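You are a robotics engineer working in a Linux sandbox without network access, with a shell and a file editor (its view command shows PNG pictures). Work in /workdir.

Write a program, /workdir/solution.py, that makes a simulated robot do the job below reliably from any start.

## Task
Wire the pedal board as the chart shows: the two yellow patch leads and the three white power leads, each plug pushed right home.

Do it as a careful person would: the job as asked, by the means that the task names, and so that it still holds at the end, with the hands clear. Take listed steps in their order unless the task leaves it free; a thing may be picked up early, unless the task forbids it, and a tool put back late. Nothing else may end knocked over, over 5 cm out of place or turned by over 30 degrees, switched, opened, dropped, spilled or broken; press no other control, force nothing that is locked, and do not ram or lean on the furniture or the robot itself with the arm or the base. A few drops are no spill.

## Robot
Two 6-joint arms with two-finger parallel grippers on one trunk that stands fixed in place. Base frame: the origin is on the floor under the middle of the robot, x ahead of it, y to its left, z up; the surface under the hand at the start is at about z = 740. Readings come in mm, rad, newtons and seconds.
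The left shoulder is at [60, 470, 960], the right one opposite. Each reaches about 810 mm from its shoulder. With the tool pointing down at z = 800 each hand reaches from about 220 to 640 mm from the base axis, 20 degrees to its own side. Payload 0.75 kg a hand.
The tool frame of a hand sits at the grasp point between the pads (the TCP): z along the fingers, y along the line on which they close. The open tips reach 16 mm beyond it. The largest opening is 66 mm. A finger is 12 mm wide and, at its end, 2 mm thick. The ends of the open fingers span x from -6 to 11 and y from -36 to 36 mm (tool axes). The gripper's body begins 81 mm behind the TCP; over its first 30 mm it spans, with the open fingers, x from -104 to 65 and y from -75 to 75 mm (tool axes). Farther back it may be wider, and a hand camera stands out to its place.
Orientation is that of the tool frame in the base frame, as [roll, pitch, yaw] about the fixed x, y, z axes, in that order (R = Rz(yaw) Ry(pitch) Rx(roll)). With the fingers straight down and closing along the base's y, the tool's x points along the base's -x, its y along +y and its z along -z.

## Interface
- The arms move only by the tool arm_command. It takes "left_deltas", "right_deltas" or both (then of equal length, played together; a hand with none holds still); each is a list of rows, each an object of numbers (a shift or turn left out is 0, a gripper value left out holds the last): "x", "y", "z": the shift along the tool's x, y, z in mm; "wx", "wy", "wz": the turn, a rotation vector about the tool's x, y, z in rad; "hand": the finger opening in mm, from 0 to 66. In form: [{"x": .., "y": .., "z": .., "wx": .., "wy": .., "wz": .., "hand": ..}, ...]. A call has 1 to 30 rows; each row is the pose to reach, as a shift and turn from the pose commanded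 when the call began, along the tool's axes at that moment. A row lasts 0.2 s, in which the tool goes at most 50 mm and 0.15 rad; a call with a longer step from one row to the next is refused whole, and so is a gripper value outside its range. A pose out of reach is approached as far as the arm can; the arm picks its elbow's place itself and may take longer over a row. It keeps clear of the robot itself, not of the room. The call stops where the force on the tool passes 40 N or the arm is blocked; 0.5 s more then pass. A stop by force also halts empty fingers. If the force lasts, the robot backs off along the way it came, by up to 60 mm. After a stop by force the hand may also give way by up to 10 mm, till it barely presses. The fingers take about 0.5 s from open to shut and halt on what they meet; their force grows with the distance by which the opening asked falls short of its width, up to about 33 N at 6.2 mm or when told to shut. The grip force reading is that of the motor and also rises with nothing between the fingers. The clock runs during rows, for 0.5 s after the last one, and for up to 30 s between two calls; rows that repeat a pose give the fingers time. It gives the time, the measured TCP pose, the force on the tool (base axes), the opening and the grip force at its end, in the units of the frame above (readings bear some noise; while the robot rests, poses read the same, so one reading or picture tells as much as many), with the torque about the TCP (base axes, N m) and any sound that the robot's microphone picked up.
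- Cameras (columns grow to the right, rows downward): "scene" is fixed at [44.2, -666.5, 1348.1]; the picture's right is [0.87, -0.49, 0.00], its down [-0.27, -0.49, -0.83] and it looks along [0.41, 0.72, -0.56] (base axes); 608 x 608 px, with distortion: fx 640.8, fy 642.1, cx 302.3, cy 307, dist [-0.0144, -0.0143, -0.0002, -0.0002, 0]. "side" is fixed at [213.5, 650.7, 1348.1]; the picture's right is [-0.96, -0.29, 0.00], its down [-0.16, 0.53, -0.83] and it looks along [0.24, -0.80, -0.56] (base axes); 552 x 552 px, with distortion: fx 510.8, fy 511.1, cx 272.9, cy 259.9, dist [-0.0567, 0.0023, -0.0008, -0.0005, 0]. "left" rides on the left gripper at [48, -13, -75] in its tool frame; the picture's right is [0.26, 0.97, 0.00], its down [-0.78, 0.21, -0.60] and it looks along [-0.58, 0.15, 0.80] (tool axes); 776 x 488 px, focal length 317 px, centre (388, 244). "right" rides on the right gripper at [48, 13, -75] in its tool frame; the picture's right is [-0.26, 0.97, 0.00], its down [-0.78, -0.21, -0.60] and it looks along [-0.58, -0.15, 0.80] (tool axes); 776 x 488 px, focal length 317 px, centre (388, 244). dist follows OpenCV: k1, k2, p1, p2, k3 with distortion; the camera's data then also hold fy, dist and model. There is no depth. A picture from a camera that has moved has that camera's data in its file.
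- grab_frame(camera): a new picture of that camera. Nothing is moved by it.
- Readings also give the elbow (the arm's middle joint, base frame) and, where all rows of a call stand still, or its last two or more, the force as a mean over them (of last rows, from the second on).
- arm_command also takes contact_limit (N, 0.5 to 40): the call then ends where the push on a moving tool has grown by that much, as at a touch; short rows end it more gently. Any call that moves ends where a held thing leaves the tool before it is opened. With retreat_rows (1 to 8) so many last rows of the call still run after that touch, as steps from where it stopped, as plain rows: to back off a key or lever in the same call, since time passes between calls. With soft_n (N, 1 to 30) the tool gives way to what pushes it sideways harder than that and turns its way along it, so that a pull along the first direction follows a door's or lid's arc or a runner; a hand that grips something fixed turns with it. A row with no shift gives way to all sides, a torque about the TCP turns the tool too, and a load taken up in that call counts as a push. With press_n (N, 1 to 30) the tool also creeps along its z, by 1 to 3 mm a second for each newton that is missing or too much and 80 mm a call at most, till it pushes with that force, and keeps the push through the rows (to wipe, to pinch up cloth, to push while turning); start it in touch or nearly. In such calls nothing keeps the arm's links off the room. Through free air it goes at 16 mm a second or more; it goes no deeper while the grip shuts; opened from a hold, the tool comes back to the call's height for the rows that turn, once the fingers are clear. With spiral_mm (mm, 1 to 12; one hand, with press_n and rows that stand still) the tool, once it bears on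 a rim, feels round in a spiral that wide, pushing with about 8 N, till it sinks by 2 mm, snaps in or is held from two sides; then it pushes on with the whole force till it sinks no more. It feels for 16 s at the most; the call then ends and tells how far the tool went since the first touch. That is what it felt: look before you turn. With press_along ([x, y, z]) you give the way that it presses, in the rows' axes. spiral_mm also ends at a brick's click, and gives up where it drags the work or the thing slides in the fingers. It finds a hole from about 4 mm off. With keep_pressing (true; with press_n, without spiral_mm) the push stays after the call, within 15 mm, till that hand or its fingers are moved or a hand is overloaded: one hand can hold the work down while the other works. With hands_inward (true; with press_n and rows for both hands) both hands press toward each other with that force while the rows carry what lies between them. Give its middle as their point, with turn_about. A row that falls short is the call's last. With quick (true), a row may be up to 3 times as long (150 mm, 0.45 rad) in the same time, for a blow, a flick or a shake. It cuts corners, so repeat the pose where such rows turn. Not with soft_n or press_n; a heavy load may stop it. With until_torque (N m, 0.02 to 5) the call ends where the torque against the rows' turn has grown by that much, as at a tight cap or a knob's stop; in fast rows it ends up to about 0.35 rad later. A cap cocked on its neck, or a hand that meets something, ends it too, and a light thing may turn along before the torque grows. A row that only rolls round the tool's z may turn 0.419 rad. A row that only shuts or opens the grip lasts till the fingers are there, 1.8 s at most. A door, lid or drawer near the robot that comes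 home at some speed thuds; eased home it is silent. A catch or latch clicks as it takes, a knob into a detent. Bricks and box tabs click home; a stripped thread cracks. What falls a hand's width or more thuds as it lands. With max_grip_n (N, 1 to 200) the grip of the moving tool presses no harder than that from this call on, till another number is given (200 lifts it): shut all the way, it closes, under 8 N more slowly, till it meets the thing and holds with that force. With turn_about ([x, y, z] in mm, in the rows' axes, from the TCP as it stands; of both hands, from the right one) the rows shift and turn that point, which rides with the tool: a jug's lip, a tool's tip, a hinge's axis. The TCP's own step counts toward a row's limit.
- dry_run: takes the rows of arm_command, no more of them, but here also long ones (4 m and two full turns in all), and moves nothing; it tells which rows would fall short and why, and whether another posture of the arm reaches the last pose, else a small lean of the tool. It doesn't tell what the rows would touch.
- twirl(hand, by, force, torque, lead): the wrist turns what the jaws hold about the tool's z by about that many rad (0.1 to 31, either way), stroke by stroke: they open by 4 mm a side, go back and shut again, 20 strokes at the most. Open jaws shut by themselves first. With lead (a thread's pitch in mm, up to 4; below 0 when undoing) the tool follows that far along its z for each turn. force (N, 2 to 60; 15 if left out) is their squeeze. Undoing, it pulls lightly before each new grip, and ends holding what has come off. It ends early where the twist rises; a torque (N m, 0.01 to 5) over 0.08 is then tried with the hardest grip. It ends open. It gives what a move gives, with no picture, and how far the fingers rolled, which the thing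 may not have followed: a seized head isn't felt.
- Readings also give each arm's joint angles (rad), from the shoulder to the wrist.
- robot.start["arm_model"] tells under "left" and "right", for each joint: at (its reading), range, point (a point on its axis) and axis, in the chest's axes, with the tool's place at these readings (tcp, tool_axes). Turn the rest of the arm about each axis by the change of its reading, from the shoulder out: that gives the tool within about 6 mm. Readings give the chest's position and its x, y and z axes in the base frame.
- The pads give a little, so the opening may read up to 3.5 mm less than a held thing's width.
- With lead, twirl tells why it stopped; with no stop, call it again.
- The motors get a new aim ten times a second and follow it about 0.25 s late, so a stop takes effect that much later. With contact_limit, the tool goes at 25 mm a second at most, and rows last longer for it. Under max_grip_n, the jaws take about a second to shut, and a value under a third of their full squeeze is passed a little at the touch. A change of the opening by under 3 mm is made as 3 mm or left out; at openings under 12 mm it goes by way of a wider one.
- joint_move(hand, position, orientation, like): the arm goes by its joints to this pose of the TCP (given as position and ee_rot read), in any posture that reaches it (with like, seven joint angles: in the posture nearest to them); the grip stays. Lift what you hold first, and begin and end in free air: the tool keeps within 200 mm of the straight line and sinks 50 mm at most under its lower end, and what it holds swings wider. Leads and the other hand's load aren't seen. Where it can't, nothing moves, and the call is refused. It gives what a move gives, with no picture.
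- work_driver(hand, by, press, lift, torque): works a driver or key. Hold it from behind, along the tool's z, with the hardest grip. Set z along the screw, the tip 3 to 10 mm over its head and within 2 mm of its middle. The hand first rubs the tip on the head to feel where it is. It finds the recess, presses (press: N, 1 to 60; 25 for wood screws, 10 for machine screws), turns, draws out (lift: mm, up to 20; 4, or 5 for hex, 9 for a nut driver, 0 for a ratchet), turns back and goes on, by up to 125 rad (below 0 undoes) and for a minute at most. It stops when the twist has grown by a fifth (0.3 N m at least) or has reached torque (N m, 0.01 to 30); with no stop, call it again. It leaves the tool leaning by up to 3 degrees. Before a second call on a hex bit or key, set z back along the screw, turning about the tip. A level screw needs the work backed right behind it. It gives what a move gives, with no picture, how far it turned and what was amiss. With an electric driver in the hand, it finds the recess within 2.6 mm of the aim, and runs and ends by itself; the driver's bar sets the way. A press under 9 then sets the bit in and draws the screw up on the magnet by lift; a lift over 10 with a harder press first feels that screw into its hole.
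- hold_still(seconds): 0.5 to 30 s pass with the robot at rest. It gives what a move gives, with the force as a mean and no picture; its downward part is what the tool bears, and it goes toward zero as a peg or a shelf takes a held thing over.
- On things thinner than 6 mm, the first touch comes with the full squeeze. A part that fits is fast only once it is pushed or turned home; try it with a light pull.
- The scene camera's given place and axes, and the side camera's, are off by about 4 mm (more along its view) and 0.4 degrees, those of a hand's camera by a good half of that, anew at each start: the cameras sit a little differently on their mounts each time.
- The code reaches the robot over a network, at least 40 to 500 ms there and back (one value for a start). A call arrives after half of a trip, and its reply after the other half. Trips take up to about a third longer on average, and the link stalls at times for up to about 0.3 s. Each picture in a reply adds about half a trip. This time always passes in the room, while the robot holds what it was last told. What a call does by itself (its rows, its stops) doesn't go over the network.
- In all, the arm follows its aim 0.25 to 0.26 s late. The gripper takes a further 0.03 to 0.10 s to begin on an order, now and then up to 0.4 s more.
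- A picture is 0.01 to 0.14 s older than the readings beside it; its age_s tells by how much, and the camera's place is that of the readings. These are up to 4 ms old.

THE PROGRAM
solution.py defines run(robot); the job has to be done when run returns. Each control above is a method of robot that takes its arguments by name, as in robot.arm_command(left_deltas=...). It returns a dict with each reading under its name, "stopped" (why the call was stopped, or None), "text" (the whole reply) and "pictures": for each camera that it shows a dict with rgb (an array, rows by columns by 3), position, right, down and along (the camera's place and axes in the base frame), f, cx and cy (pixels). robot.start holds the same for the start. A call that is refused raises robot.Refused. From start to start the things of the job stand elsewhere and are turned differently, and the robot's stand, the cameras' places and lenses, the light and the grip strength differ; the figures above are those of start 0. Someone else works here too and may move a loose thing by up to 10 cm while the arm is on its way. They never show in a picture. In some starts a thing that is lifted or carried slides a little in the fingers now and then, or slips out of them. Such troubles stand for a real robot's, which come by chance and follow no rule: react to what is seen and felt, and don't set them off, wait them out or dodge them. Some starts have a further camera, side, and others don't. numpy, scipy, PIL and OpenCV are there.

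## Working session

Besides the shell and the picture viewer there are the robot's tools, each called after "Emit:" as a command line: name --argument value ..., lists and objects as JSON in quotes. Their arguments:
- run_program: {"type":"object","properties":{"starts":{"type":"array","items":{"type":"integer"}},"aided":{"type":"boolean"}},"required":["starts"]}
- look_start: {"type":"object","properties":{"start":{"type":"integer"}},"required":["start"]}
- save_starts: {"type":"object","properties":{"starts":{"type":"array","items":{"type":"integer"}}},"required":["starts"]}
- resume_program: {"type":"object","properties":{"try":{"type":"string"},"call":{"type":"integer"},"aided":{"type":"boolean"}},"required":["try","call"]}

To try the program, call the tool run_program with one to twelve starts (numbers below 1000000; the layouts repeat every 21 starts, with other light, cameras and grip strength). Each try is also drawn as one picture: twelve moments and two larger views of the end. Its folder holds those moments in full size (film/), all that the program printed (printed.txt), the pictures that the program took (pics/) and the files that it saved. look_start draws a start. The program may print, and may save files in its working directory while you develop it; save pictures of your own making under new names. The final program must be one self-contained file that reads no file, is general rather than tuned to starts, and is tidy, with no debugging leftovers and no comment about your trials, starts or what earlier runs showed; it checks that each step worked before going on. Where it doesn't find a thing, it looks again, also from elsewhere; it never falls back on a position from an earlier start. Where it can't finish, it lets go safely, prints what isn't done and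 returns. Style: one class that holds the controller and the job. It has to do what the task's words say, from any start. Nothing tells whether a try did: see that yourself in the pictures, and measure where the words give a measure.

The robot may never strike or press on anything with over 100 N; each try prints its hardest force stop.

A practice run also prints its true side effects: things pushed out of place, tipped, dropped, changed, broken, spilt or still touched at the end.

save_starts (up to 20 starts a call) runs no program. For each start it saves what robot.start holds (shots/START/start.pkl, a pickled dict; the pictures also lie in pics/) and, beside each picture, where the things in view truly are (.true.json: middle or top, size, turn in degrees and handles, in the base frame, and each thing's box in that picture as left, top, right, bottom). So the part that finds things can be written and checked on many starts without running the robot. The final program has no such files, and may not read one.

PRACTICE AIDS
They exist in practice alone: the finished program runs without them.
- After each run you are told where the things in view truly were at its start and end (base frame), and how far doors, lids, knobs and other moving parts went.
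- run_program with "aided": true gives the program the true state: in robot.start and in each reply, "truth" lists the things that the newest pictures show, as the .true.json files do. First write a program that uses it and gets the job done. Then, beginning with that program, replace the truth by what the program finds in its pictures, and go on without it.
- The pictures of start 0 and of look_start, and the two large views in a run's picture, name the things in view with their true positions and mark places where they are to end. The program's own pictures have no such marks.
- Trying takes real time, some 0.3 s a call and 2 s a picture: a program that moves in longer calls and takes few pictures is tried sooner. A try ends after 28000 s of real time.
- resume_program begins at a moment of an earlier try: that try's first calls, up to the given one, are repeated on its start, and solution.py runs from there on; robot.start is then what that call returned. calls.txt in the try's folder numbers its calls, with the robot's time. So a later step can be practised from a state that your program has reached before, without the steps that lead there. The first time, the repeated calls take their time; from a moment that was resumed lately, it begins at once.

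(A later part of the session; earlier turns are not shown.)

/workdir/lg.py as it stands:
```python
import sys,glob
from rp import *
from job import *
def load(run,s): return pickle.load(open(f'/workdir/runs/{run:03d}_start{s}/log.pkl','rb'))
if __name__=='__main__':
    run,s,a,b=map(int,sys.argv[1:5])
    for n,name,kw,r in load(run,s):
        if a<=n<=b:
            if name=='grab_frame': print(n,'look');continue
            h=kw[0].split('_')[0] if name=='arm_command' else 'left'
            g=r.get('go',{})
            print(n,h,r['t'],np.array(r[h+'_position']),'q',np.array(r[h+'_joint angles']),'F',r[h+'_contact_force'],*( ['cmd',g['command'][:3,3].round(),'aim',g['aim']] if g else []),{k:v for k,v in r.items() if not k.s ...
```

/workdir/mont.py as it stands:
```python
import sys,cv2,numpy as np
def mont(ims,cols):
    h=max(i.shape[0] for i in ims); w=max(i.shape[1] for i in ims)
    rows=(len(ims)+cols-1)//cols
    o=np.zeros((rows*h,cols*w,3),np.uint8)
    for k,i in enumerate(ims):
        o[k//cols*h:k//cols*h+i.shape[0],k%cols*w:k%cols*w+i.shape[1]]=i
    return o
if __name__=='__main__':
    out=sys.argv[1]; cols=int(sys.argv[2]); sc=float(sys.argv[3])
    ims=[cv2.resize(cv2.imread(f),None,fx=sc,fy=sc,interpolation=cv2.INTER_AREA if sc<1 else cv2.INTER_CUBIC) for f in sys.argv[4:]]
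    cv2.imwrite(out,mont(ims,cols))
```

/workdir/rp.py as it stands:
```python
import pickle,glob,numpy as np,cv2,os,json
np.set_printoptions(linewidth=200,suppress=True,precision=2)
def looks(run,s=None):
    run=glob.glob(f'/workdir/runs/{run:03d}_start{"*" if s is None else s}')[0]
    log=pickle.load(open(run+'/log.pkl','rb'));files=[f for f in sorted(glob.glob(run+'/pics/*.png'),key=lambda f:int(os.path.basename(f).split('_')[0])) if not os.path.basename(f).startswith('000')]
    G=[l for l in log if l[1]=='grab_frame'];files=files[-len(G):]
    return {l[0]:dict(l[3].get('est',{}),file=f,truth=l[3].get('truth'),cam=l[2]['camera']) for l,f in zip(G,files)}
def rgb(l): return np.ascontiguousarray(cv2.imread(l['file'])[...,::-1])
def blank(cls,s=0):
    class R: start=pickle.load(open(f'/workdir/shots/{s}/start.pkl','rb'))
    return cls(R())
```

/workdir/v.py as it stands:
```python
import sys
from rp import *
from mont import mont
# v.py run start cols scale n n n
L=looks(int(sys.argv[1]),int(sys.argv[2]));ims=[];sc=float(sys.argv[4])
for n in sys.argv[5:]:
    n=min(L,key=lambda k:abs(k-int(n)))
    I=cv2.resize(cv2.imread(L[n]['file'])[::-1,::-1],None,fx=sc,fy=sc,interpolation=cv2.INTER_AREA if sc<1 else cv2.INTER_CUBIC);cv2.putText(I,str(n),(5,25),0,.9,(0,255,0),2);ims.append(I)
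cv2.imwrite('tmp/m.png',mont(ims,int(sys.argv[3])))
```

```bash
cd /workdir && python v.py 22 13 2 1 93 151 154 156 170 190 202 220; awk '/^WIRE 152/{p=1} p{print; n++} n>50{exit}' runs/022_start13/log.txt | grep -v TEXT| cut -c1-150; python lg.py 22 13 155 165 | cut -c1-200
```

```text
WIRE 152 POWER 12 V 65.0 real 408
 PICK 152 left tilt 40 at [-94 -175 336]
    look 155 left m=3 tcp [-113.8 -163.4 19.2] corr [-0.7 0.5 -1.0] [3 1 0] board [14.1 70.2 4.8] 104.3
     fit white [-94.6 -174.7 -40.4] [334.8 -0.1] 0.75
    look 157 left m=2 tcp [-109.5 -166.1 -10.3] corr [0.1 0.1 0.1] [0 0 0] board [14.1 70.2 4.7] 104.3
     fit white [-95.6 -174.6 -40.2] [334.9 -0.4] 0.7
! STOP 162 stopped in row 1 (left hand): the force on the tool passed its limit at 53 N (the readings are from after the stop); the commanded pose is 
   picked 7.8 162 [-101.0 -164.6 -20.6]  F [-0.9 -5.0 14.0] w 8.7 24.0
! STOP 164 stopped in row 9 (left hand): the force on the tool passed its limit at 40 N (the readings are from after the stop); the commanded pose is 
! SETBACK 164 ['wire', 'travel', 'sweep', 'go', 'go']
Setback: stopped in row 9 (left hand): the force on the tool passed its limit at 40 N (the readings are from after the stop); the commanded pose is no
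  find_board 170 right True [7.3 74.8 4.8] 79.0
    look 170 right m=2 tcp [-136.7 -128.3 135.4] corr [9.6 -8.8 -0.7] [-0 0 25] board [7.3 74.8 4.8] 79.0
     seen w[-105 -226 294]1.00/137 w[-72 -164 288]0.73/112 | gaps y-105:-0.1 y-155:0.1 w-65:-0.2
    look 172 right m=11 tcp [-108.8 -156.7 133.7] corr [-0.1 0.1 0.2] [1 -0 1] board [7.6 74.7 4.8] 76.6
     seen w[-105 -226 294]0.98/126 w[-71 -164 290]0.77/139 y[-8 -157 179]0.66/94 | gaps y-105:-0.0 y-155:0.4 w-65:-0.2
    look 174 right m=16 tcp [-208.7 -157.0 133.7] corr [-0.1 0.2 0.3] [-0 -1 2] board [7.9 74.8 4.8] 75.9
     seen w[-105 -226 294]1.00/147 w[-72 -164 281]0.75/128 w[-24 -435 300]0.66/86 | gaps y-105:-0.2 y-155:0.2 w-65:-0.6
  loose y[-108 140 346]>155 y[-120 93 345]>-25 w[-58 285 12]>195 w[-50 238 11]>105 w[-71 -164 290]>65 w[-105 -226 294]>-195
  forecast 2.13 now 1.84
WIRE 174 POWER 12 V 65.0 real 469
 PICK 174 left tilt 30 at [-71 -164 290]
    look 177 left m=0 tcp [-80.0 -152.6 26.8] corr [0.0 0.0 0.0] [0 0 0] board [7.9 74.8 4.8] 75.9
     fit white [-72.0 -162.7 -42.3] [295.9 -20.3] 1.0
    look 179 left m=2 tcp [-76.7 -151.1 -1.4] corr [0.4 0.0 0.5] [-1 -1 0] board [8.0 74.7 4.9] 75.8
     fit white [-71.1 -164.1 -40.7] [297.1 -21.2] 0.66
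   picked 1.5 184 [-77.3 -152.1 -21.4]  F [0.0 1.9 5.7] w 9.6 29.5
    look 187 left m=13 tcp [-37.9 63.5 41.0] corr [1.1 -0.4 0.6] [1 -2 -1] board [7.5 75.1 4.9] 76.7
     fit white [18.9 0.7 -18.2] [0.4 6.5] 0.64
    look 189 left m=7 tcp [-37.7 64.6 16.4] corr [0.1 -0.1 0.1] [-2 0 2] board [7.5 75.0 4.8] 76.4
     fit white [19.6 0.9 -18.5] [0.1 8.4] 0.61
      at   192 [-0.4 -0.4 -0.8] [0.1 -0.3] F [-2.6 2.4 0.9] w 9.6 30.1
      F  4 193 [1.9 1.8 -0.8] [0.2 -0.2] F [-7.2 1.9 2.1] w 9.6 29.6
      F  7 194 [3.9 1.1 -0.1] [-0.1 0.2] F [-5.2 0.3 1.4] w 9.6 29.9
      F 10 195 [5.3 1.2 -0.4] [0.4 -0.1] F [-14.4 3.2 1.3] w 9.6 30.1
      F 13 196 [5.7 1.2 -0.6] [0.1 -0.2] F [-17.2 1.2 2.3] w 9.6 29.9
      F 16 197 [6.0 1.2 -0.7] [0.3 -0.3] F [-18.6 0.2 1.8] w 9.6 29.9
      F 19 198 [6.5 0.9 -0.8] [0.4 -0.3] F [-23.0 2.9 3.0] w 9.6 30.4
      F 22 199 [7.6 0.4 -0.8] [0.3 -0.3] F [-24.4 1.8 3.9] w 9.6 30.3
! STOP 200 stopped in row 3 (left hand): the force on the tool passed its limit at 40 N (the readings are from after the stop); the commanded pose is 
      F 25 200 [19.1 5.3 3.0] [1.1 0.6] F [1.6 -1.7 0.1] w 0.0 23.3
      F  0 201 [19.1 3.9 6.6] [0.1 0.2] F [-4.0 0.5 0.2] w 0.0 23.2
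 PUSH True snap False n 9 max 25 roll 0 q [0.66 0.68 1.44 -0.37 0.76 0.95] 201 [19.1 3.9 6.6] [0.1 0.2] F [-4.0 0.5 0.2] w 0.0 23.2
    look 202 left m=9 tcp [-7.7 67.4 27.9] corr [-1.0 -0.7 0.1] [-0 -1 3] board [8.5 75.6 4.9] 73.0
! SETBACK 202 ['insert', 'make_fast', 'make_fast', 'see_hold', 'check_grip']
Setback: the fingers do not hold the plug alone
    look 207 left m=12 tcp [-103.5 57.8 137.2] corr [-0.5 0.0 -0.1] [1 2 -1] board [8.4 75.7 5.0] 73.6
     seen y[-122 92 345]1.00/195 y[-110 139 346]1.00/183 w[-62 284 12]1.00/156 w[-52 238 12]0.95/163 w[-81 401 266]0.73/60 | gaps y-105:-0.2 y-155:0.2
155 look
156 left 317.1 [443.5 -75.  777.8] q [ 1.09  1.07  0.    0.91 -0.7   0.74  1.17] F [-3.4, 5.1, 2.9] cmd [448. -79. 790.] aim [ 1.09  1.05  0.92 -0.72  0.72  1.18] {}
157 look
158 left 319.2 [445.  -76.5 769.9] q [ 1.09  1.09  0.    0.92 -0.73  0.71  1.2 ] F [0.6, -0.7, 2.5] cmd [443. -80. 774.] aim [ 1.09  1.08  0.92 -0.75  0.7   1.21] {}
159 left 320.6 [444.7 -77.8 764.4] q [ 1.09  1.1   0.    0.92 -0.76  0.69  1.22] F [-0.2, 2.6, 3.2] cmd [443. -80. 768.] aim [ 1.09  1.09  0.92 -0.75  0.69  1.22] {}
160 left 321.9 [443.2 -74.4 759.5] q [ 1.09  1.1   0.    0.92 -0.74  0.7   1.21] F [-2.3, 4.8, 4.6] cmd [441. -79. 765.] aim [ 1.1   1.09  0.92 -0.74  0.7   1.21] {}
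161 left 323.1 [443.2 -74.9 759.7] q [ 1.09  1.1   0.    0.92 -0.74  0.7   1.22] F [-0.1, -0.7, 2.1] cmd [440. -81. 765.] aim [ 1.1   1.09  0.92 -0.74  0.69  1.22] {}
162 left 327.5 [451.6 -72.8 767.5] q [ 1.08  1.09  0.    0.92 -0.75  0.7   1.22] F [-0.4, -5.1, 14.0] {'stopped': 'stopped in row 1 (left hand): the force on the tool passed its limit at 53 N (the rea
163 left 328.9 [446.6 -67.1 773.7] q [ 1.08  1.05  0.    0.98 -0.78  0.69  1.26] F [4.6, -7.8, -3.7] cmd [441. -78. 795.] aim [ 1.1   1.01  1.   -0.79  0.68  1.27] {'stops so far': '1, the hardest at 
164 left 331.4 [453.7   0.4 809.9] q [ 1.03  0.83  0.    1.3  -0.86  0.67  1.39] F [0.7, 0.2, 0.0] {'stopped': 'stopped in row 9 (left hand): the force on the tool passed its limit at 40 N (the readin
165 left 332.8 [454.5   2.2 810. ] q [ 1.03  0.83  0.    1.3  -0.85  0.68  1.4 ] F [-3.0, 3.7, 1.3] {'stops so far': '2, the hardest at 53 N'}
```

View /workdir/tmp/m.png

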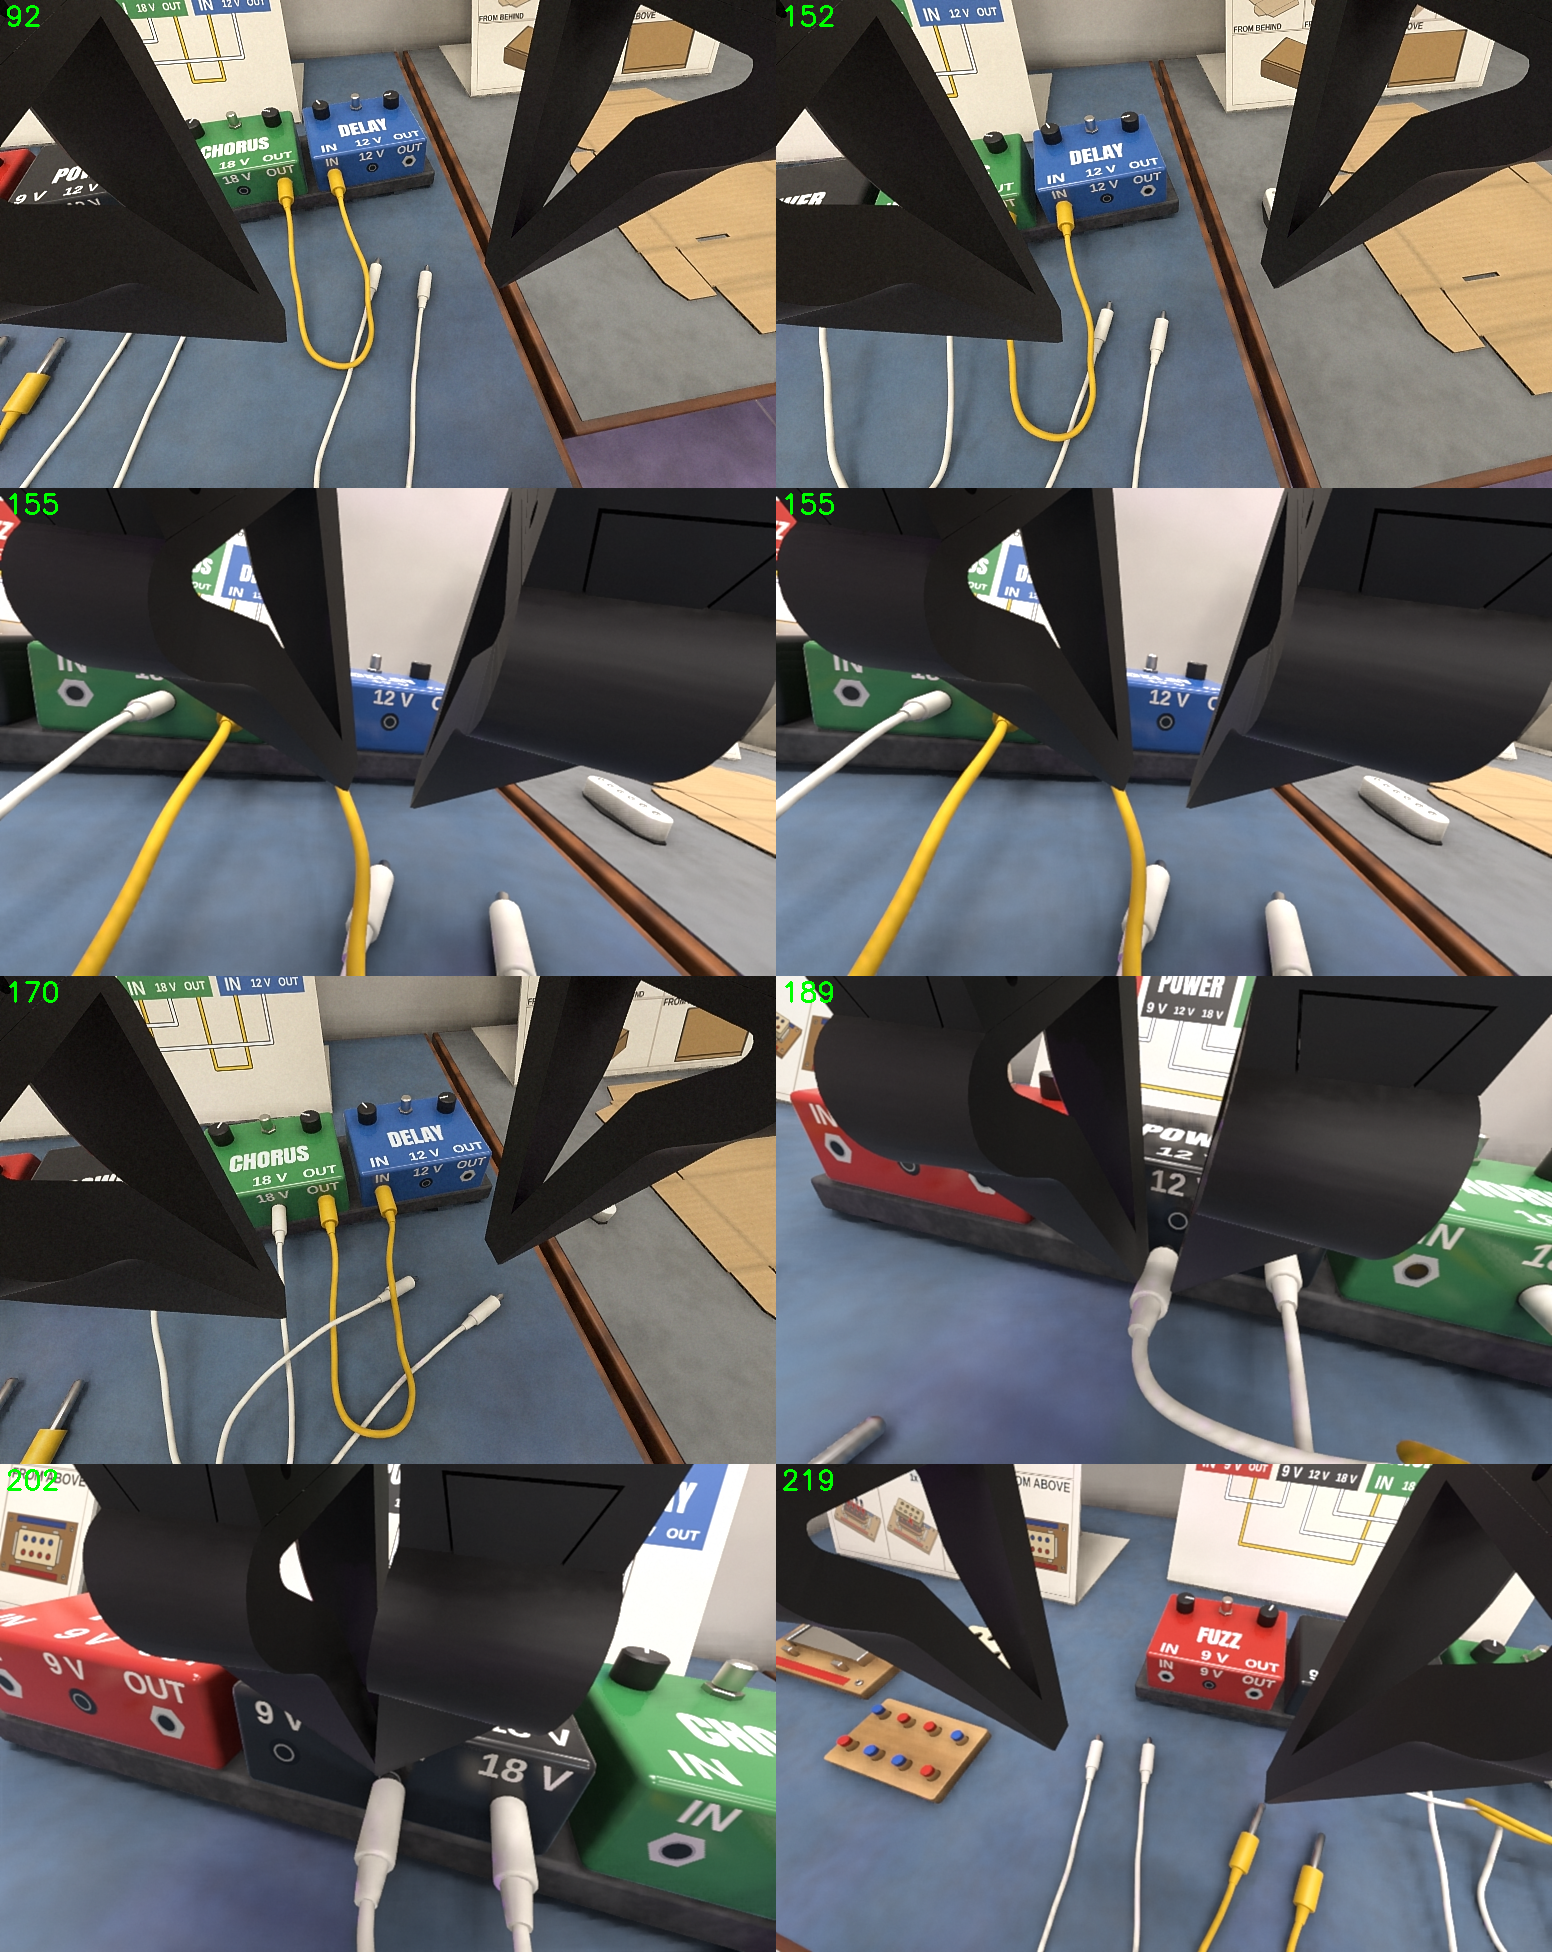

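```bash
cd /workdir && grep -vE '^      F|^    look|^     fit|^      at|TEXT|^Setback|seen' runs/022_start17/log.txt | cut -c1-190 | awk '/^WIRE/{p=1} p{print; n++} n>52{exit}';  awk '/^WIRE 2[0-3][0-9]/{p=1} p{print; n++} n>45{exit}' runs/022_start17/log.txt | grep -v TEXT| cut -c1-130
```

```text
WIRE 14 POWER 18 V 25.0 real 83
 PICK 14 right tilt 40 at [-56 -38 4]
   picked -0.6 21 [-74.8 -38.6 -29.0]  F [-2.1 -3.8 1.4] w 9.6 24.8
 PUSH True snap True n 6 max 13 roll 10 q [0.97 1.02 0.94 -0.70 0.78 1.47] 35 [9.9 -0.5 -0.2] [-0.3 -0.1] F [-5.1 -9.0 2.7] w 9.6 24.3
  loose y[-118 -124 317]>-105 y[-161 -155 317]>-155 y[-130 125 343]>155 y[-144 79 344]>-25 w[-74 272 353]>195 w[-80 225 352]>105 w[-26 -80 11]>-65 w[-28 -168 345]>65 w[-48 -211 342]>-195
  forecast 0.75 now 0.08
WIRE 41 CHORUS 18 V -65.0 real 162
 PICK 41 right tilt 40 at [-26 -80 11]
   picked 0.2 48 [-43.3 -84.6 -28.2]  F [-1.8 -2.8 9.1] w 9.6 24.4
 PUSH True snap True n 7 max 16 roll 0 q [0.91 0.83 1.32 -0.87 0.73 1.54] 63 [9.5 -0.0 -0.4] [-0.6 -0.2] F [-3.7 -3.6 3.9] w 9.6 23.9
  loose y[-99 -102 322]>-105 y[-154 -153 310]>-155 y[-130 125 343]>155 y[-144 79 344]>-25 w[-74 272 353]>195 w[-80 225 352]>105 w[-27 -176 320]>65 w[-48 -212 341]>-195
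  forecast 0.68 now 0.27
WIRE 67 CHORUS OUT -105.0 real 238
 PICK 67 right tilt 40 at [-99 -102 322]
   picked -0.1 74 [-113.9 -88.8 -28.5]  F [-1.3 -4.4 2.6] w 12.9 24.0
 PUSH True snap False n 13 max 28 roll 0 q [0.89 0.74 1.57 -1.19 0.64 1.85] 95 [30.8 -1.3 -0.4] [-0.3 -0.2] F [-5.7 -5.2 1.6] w 12.6 23.8
 PUSH True snap True n 3 max 13 roll 0 q [0.89 0.75 1.56 -1.21 0.64 1.85] 99 [30.4 -0.2 0.1] [-0.2 0.0] F [-2.8 -3.4 2.3] w 12.6 23.9
  loose y[-77 -189 325]>-155 y[-130 125 343]>155 y[-144 79 344]>-25 w[-74 272 353]>195 w[-80 225 352]>105 w[-34 -169 314]>65 w[-52 -216 327]>-195
  forecast 1.47 now 0.30
WIRE 103 DELAY IN -155.0 real 319 SHIFT
 PICK 103 right tilt 20 at [-77 -189 325]
   picked -0.6 110 [-89.4 -180.4 -28.7]  F [-1.3 -2.9 3.3] w 12.9 23.9
 LAY 111 [-121.6 -229.0 -39.0 -0.6 0.0]
  loose y[-112 -238 307]>-155 y[-130 125 343]>155 y[-144 79 344]>-25 w[-74 272 353]>195 w[-80 225 352]>105 w[-32 -169 316]>65 w[-106 -266 305]>-195
  forecast 1.16 now 0.24
WIRE 117 POWER 12 V 65.0 real 351
 PICK 117 right tilt 40 at [-32 -169 316]
   picked 0.2 125 [-45.7 -156.1 -28.2]  F [-2.0 -1.4 9.8] w 9.6 23.6
 PUSH True snap True n 7 max 10 roll 20 q [0.99 1.08 0.84 -0.72 0.68 1.60] 140 [9.5 0.1 -0.4] [-0.3 -0.2] F [-11.1 -15.2 6.2] w 9.6 24.5
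  loose y[-118 -183 279]>-155 y[-130 125 343]>155 y[-144 79 344]>-25 w[-74 272 353]>195 w[-80 225 352]>105 w[-114 -244 279]>-195
  forecast 1.03 now 0.25
WIRE 144 DELAY 12 V -195.0 real 410 SHIFT
 PICK 144 right tilt 20 at [-114 -244 279]
   picked -0.4 151 [-116.9 -228.4 -28.6]  F [0.1 -0.2 6.9] w 9.6 24.2
 LAY 152 [-159.4 -203.6 -40.5 -0.7 0.0]
  loose y[-115 -180 282]>-155 y[-130 126 344]>155 y[-144 80 343]>-25 w[-74 272 353]>195 w[-80 225 352]>105 w[-162 -222 281]>-195
  forecast 0.59 now 0.26
WIRE 160 DELAY IN -155.0 real 444
 PICK 160 right tilt 40 at [-115 -180 282]
   picked 0.3 167 [-117.7 -160.1 -28.1]  F [-0.9 -0.8 6.8] w 12.6 24.2
 PUSH True snap False n 14 max 25 roll 0 q [0.79 0.64 1.70 -1.06 0.53 1.67] 191 [29.7 -1.2 0.2] [-0.0 0.1] F [-3.0 -3.6 2.8] w 12.9 24.5
 PUSH True snap True n 4 max 16 roll 0 q [0.78 0.65 1.69 -1.07 0.54 1.68] 196 [30.9 -0.6 0.1] [-0.3 0.1] F [-4.2 -1.6 2.7] w 12.6 24.4
  loose y[-130 126 344]>155 y[-144 80 343]>-25 w[-74 272 353]>195 w[-80 225 352]>105 w[-164 -221 277]>-195
  forecast 0.32 now 0.19
WIRE 200 DELAY 12 V -195.0 real 522
 PICK 200 right tilt 40 at [-164 -221 277]
   picked 0.3 207 [-167.1 -201.8 -28.1]  F [-4.9 -5.4 7.0] w 9.6 24.0
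 PUSH True snap True n 7 max 16 roll 0 q [0.72 0.58 1.85 -1.30 0.47 1.88] 222 [9.4 -0.5 0.0] [-0.4 -0.0] F [-4.8 -2.7 3.6] w 9.6 23.9
  loose y[-130 126 344]>155 y[-144 80 343]>-25 w[-74 272 353]>195 w[-80 225 352]>105
  forecast 0.13 now 0.00
WIRE 224 CHORUS IN -25.0 real 569
 PICK 224 left tilt 40 at [-144 80 343]
   picked -0.3 232 [-160.8 84.9 -28.7]  F [-2.8 3.9 3.0] w 12.9 24.0
WIRE 200 DELAY 12 V -195.0 real 522
 PICK 200 right tilt 40 at [-164 -221 277]
    look 202 right m=0 tcp [-165.7 -203.5 28.5] corr [0.0 0.0 0.0] [0 0 0] board [1.9 -54.7 3.5] -47.4
     fit white [-164.1 -220.6 -40.5] [278.0 -1.4] 0.95
    look 204 right m=0 tcp [-166.8 -203.3 -7.1] corr [0.0 0.0 0.0] [0 0 0] board [1.9 -54.7 3.5] -47.4
     fit white [-164.2 -219.6 -40.6] [277.9 -2.0] 0.93
   picked 0.3 207 [-167.1 -201.8 -28.1]  F [-4.9 -5.4 7.0] w 9.6 24.0
    look 210 right m=7 tcp [-41.5 -194.9 43.5] corr [-0.4 0.3 0.1] [2 1 1] board [2.0 -54.7 3.5] -47.9
     fit white [18.2 0.1 -12.5] [-0.1 -0.4] 0.73
    look 212 right m=2 tcp [-36.8 -195.7 11.3] corr [0.1 -0.3 -0.2] [-1 0 -1] board [2.0 -54.7 3.5] -47.9
     fit white [18.1 0.1 -12.6] [-0.2 -0.9] 0.77
      at   215 [-0.5 0.5 -0.3] [0.2 -0.3] F [-2.4 -2.5 1.5] w 9.6 23.5
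      F  4 216 [0.8 -0.5 0.1] [-0.4 -0.0] F [-4.4 0.7 0.7] w 9.6 23.9
      F  7 217 [1.6 -0.4 -0.1] [0.0 0.1] F [-5.3 -0.1 -0.1] w 9.6 24.3
      F 10 218 [2.3 -0.2 -0.1] [0.2 0.0] F [-9.3 1.1 0.6] w 9.6 23.8
      F 13 219 [4.0 -0.3 -0.1] [0.3 0.1] F [-9.8 -0.4 -0.7] w 9.6 23.9
      F 16 SNAP 220 [8.1 -0.5 0.2] [0.3 0.3] F [-9.2 3.7 -2.8] w 9.6 24.0
      F 16 SNAP 221 [9.5 -0.7 -0.0] [0.2 0.1] F [-16.3 -0.6 1.3] w 9.6 23.7
      F  0 SNAP 222 [9.4 -0.5 0.0] [-0.4 -0.0] F [-4.8 -2.7 3.6] w 9.6 23.9
 PUSH True snap True n 7 max 16 roll 0 q [0.72 0.58 1.85 -1.30 0.47 1.88] 222 [9.4 -0.5 0.0] [-0.4 -0.0] F [-4.8 -2.7 3.6] w 9.6 2
  loose y[-130 126 344]>155 y[-144 80 343]>-25 w[-74 272 353]>195 w[-80 225 352]>105
  forecast 0.13 now 0.00
WIRE 224 CHORUS IN -25.0 real 569
 PICK 224 left tilt 40 at [-144 80 343]
    look 227 left m=3 tcp [-158.8 86.4 28.5] corr [1.5 1.9 -0.9] [5 1 4] board [1.8 -54.7 3.4] -47.4
     fit yellow [-144.1 80.7 -39.9] [343.4 0.7] 0.91
    look 229 left m=3 tcp [-160.7 86.7 -7.9] corr [0.1 0.0 0.2] [-0 -0 0] board [1.7 -54.5 3.4] -47.1
     fit yellow [-144.1 80.5 -40.0] [343.6 0.1] 1.0
   picked -0.3 232 [-160.8 84.9 -28.7]  F [-2.8 3.9 3.0] w 12.9 24.0
    look 235 left m=4 tcp [-62.8 -19.1 33.7] corr [0.6 -1.2 0.5] [-2 2 -4] board [0.3 -53.0 3.3] -44.6
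     fit yellow [16.7 -0.1 -10.4] [0.1 0.8] 0.61
    look 237 left m=3 tcp [-56.7 -20.3 6.8] corr [-0.1 -0.1 -0.0] [0 0 -1] board [0.1 -52.8 3.3] -44.2
     fit yellow [16.7 -0.1 -10.2] [-0.1 1.4] 0.7
      at   240 [-0.7 -1.3 -0.5] [0.2 -0.0] F [-4.2 5.4 0.8] w 12.9 23.9
      F  4 241 [2.8 0.8 -0.2] [0.1 0.2] F [-4.8 1.7 1.6] w 12.9 24.0
      F  7 242 [5.0 0.3 0.3] [-0.4 0.2] F [-7.0 3.4 -0.5] w 12.9 24.1
! STOP 243 stopped in row 3 (left hand): the force on the tool passed its limit at 40 N (the readings are from after the stop); th
      F 10 243 [9.4 0.8 1.7] [-0.6 0.0] F [-2.6 4.1 -0.2] w 12.6 24.3
      F  0 244 [10.0 1.2 5.2] [0.3 -0.0] F [-6.3 8.3 -3.2] w 12.6 23.9
 PUSH True snap False n 4 max 10 roll -10 q [0.98 1.01 0.95 -0.64 0.78 1.39] 244 [10.0 1.2 5.2] [0.3 -0.0] F [-6.3 8.3 -3.2] w 12.
    look 245 left m=3 tcp [-36.5 -22.6 15.6] corr [-0.1 -0.5 -0.0] [-0 0 -1] board [0.2 -52.4 3.3] -43.2
     fit yellow [17.0 0.0 -14.4] [0.2 -0.2] 0.68
      at   245 [10.1 0.0 0.1] [0.3 -1.7] F [-6.3 8.3 -3.2] w 12.6 23.9
      F 13 246 [13.2 -0.7 1.1] [0.3 -0.3] F [-11.9 -2.1 -3.2] w 12.6 23.4
      F 13 247 [13.9 -0.7 1.0] [0.1 -0.5] F [-23.5 11.1 -2.9] w 12.6 24.0
```

```bash
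cd /workdir && awk '/F 13 247/{p=1} p{print; n++} n>18{exit}' runs/022_start17/log.txt | grep -v TEXT| cut -c1-150; python lg.py 22 17 238 258 | cut -c1-210; python v.py 22 17 2 1 235 237 245 259
```

```text
      F 13 247 [13.9 -0.7 1.0] [0.1 -0.5] F [-23.5 11.1 -2.9] w 12.6 24.0
      F 16 248 [14.6 -0.8 0.6] [0.4 -0.6] F [-25.9 9.7 -3.4] w 12.9 23.7
      F 19 249 [16.2 -0.9 0.6] [0.4 -0.6] F [-22.8 7.8 -3.7] w 12.9 24.4
      F 22 250 [18.4 -1.2 1.2] [0.3 -0.4] F [-21.9 5.3 -3.8] w 12.9 23.6
      F 22 251 [18.7 -1.1 1.3] [0.1 -0.3] F [-24.6 7.6 -4.9] w 12.9 24.1
      F 25 252 [19.3 -1.4 1.4] [0.1 -0.5] F [-25.4 10.6 -5.6] w 12.9 24.4
      F 28 253 [20.3 -1.1 1.4] [0.1 -0.5] F [-30.5 16.9 -6.0] w 12.9 23.9
      F 28 254 [21.1 -1.3 1.6] [-0.0 -0.4] F [-31.4 17.5 -5.7] w 12.9 23.9
      F 28 255 [21.3 -1.3 1.6] [-0.0 -0.4] F [-29.2 13.1 -5.4] w 12.9 23.9
      F 31 256 [22.9 -1.8 2.2] [-0.2 -0.3] F [-27.5 13.7 -8.7] w 12.9 24.2
! STOP 257 stopped in row 3 (left hand): the held thing left the tool; the commanded pose is now the measured one
      F 31 257 [36.5 -3.4 18.6] [-0.1 1.5] F [-3.4 4.9 0.2] w 0.0 17.3
      F  0 258 [40.5 -7.0 33.7] [-0.2 1.1] F [-5.0 6.5 1.1] w 0.0 17.0
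 PUSH True snap False n 13 max 31 roll -10 q [0.95 1.04 0.79 -0.61 0.83 1.29] 258 [40.5 -7.0 33.7] [-0.2 1.1] F [-5.0 6.5 1.1] w 0.0 17.0
    look 259 left m=9 tcp [-8.5 -29.4 47.1] corr [-1.7 -0.4 0.3] [-2 -1 -2] board [1.9 -52.6 3.4] -40.9
! SETBACK 259 ['insert', 'make_fast', 'make_fast', 'see_hold', 'check_grip']
Setback: the fingers do not hold the plug alone
    look 264 left m=19 tcp [-184.4 118.9 137.9] corr [-0.8 0.3 0.5] [2 2 4] board [1.6 -52.1 3.3] -41.9
238 left 388.9 [478.9 -22.7 793.6] q [ 1.    0.98  0.    1.02 -0.68  0.76  1.44] F [-2.5, 5.0, 2.1] cmd [484. -27. 805.] aim [ 1.    0.97  1.   -0.68  0.76  1.44] {}
239 left 389.9 [482.4 -25.2 795.5] q [ 1.    0.99  0.    1.   -0.66  0.77  1.43] F [-3.7, 6.2, 1.7] cmd [487. -28. 806.] aim [ 0.99  0.98  0.99 -0.67  0.77  1.43] {}
240 left 390.9 [484.1 -26.3 795.1] q [ 1.    1.    0.    0.98 -0.67  0.77  1.43] F [-4.0, 5.6, 0.8] cmd [490. -28. 806.] aim [ 0.99  0.99  0.97 -0.67  0.77  1.43] {}
241 left 392.2 [487.7 -24.3 795.2] q [ 0.99  1.    0.    0.98 -0.67  0.77  1.42] F [-4.7, 1.9, 1.6] {}
242 left 393.4 [489.9 -24.5 795.7] q [ 0.99  1.    0.    0.98 -0.66  0.76  1.41] F [-6.8, 3.7, -0.5] {}
243 left 394.7 [494.2 -24.1 797.2] q [ 0.98  1.01  0.    0.96 -0.64  0.77  1.38] F [-2.4, 4.2, -0.2] {'stopped': 'stopped in row 3 (left hand): the force on the tool passed its limit at 40 N (the readings are f
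244 left 395.9 [494.7 -24.5 800.7] q [ 0.98  1.01  0.    0.95 -0.64  0.78  1.39] F [-5.9, 8.6, -3.2] {'stops so far': '1, the hardest at 40 N'}
245 look
246 left 397.5 [497.7 -25.1 800.5] q [ 0.98  1.01  0.    0.95 -0.68  0.76  1.43] F [-12.0, -1.6, -3.2] {'stops so far': '1, the hardest at 40 N'}
247 left 398.7 [498.4 -25.1 800.6] q [ 0.98  1.01  0.    0.94 -0.67  0.77  1.41] F [-23.0, 12.1, -2.9] {'stops so far': '1, the hardest at 40 N'}
248 left 399.9 [499.  -25.5 800.2] q [ 0.98  1.02  0.    0.93 -0.67  0.78  1.41] F [-25.5, 10.8, -3.4] {'stops so far': '1, the hardest at 40 N'}
249 left 401.1 [500.6 -25.7 800.2] q [ 0.98  1.02  0.    0.92 -0.66  0.78  1.4 ] F [-22.4, 8.8, -3.7] {'stops so far': '1, the hardest at 40 N'}
250 left 402.3 [502.8 -25.8 800.6] q [ 0.97  1.02  0.    0.92 -0.67  0.77  1.4 ] F [-21.7, 6.2, -3.8] {'stops so far': '1, the hardest at 40 N'}
251 left 403.5 [503.1 -25.7 800.6] q [ 0.97  1.02  0.    0.92 -0.67  0.77  1.4 ] F [-24.2, 8.7, -4.9] {'stops so far': '1, the hardest at 40 N'}
252 left 404.7 [503.6 -26.1 800.9] q [ 0.97  1.03  0.    0.91 -0.66  0.78  1.38] F [-24.9, 11.7, -5.6] {'stops so far': '1, the hardest at 40 N'}
253 left 405.9 [504.6 -25.8 800.9] q [ 0.97  1.03  0.    0.91 -0.66  0.78  1.38] F [-29.7, 18.2, -6.0] {'stops so far': '1, the hardest at 40 N'}
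254 left 407.0 [505.4 -26.  801. ] q [ 0.97  1.03  0.    0.9  -0.65  0.78  1.38] F [-30.6, 18.8, -5.7] {'stops so far': '1, the hardest at 40 N'}
255 left 408.2 [505.6 -26.  801. ] q [ 0.97  1.03  0.    0.9  -0.65  0.78  1.38] F [-28.6, 14.3, -5.4] {'stops so far': '1, the hardest at 40 N'}
256 left 409.5 [507.2 -26.4 801.4] q [ 0.96  1.03  0.    0.9  -0.65  0.78  1.37] F [-26.9, 14.9, -8.7] {'stops so far': '1, the hardest at 40 N'}
257 left 411.1 [520.4 -28.4 816.1] q [ 0.95  1.03  0.    0.86 -0.66  0.78  1.36] F [-3.2, 5.0, 0.2] {'stopped': 'stopped in row 3 (left hand): the held thing left the tool; the commanded pose is now the measure
258 left 412.2 [523.9 -32.5 831.3] q [ 0.95  1.04  0.    0.79 -0.61  0.83  1.29] F [-4.7, 6.7, 1.1] {'stops so far': '1, the hardest at 40 N'}
```

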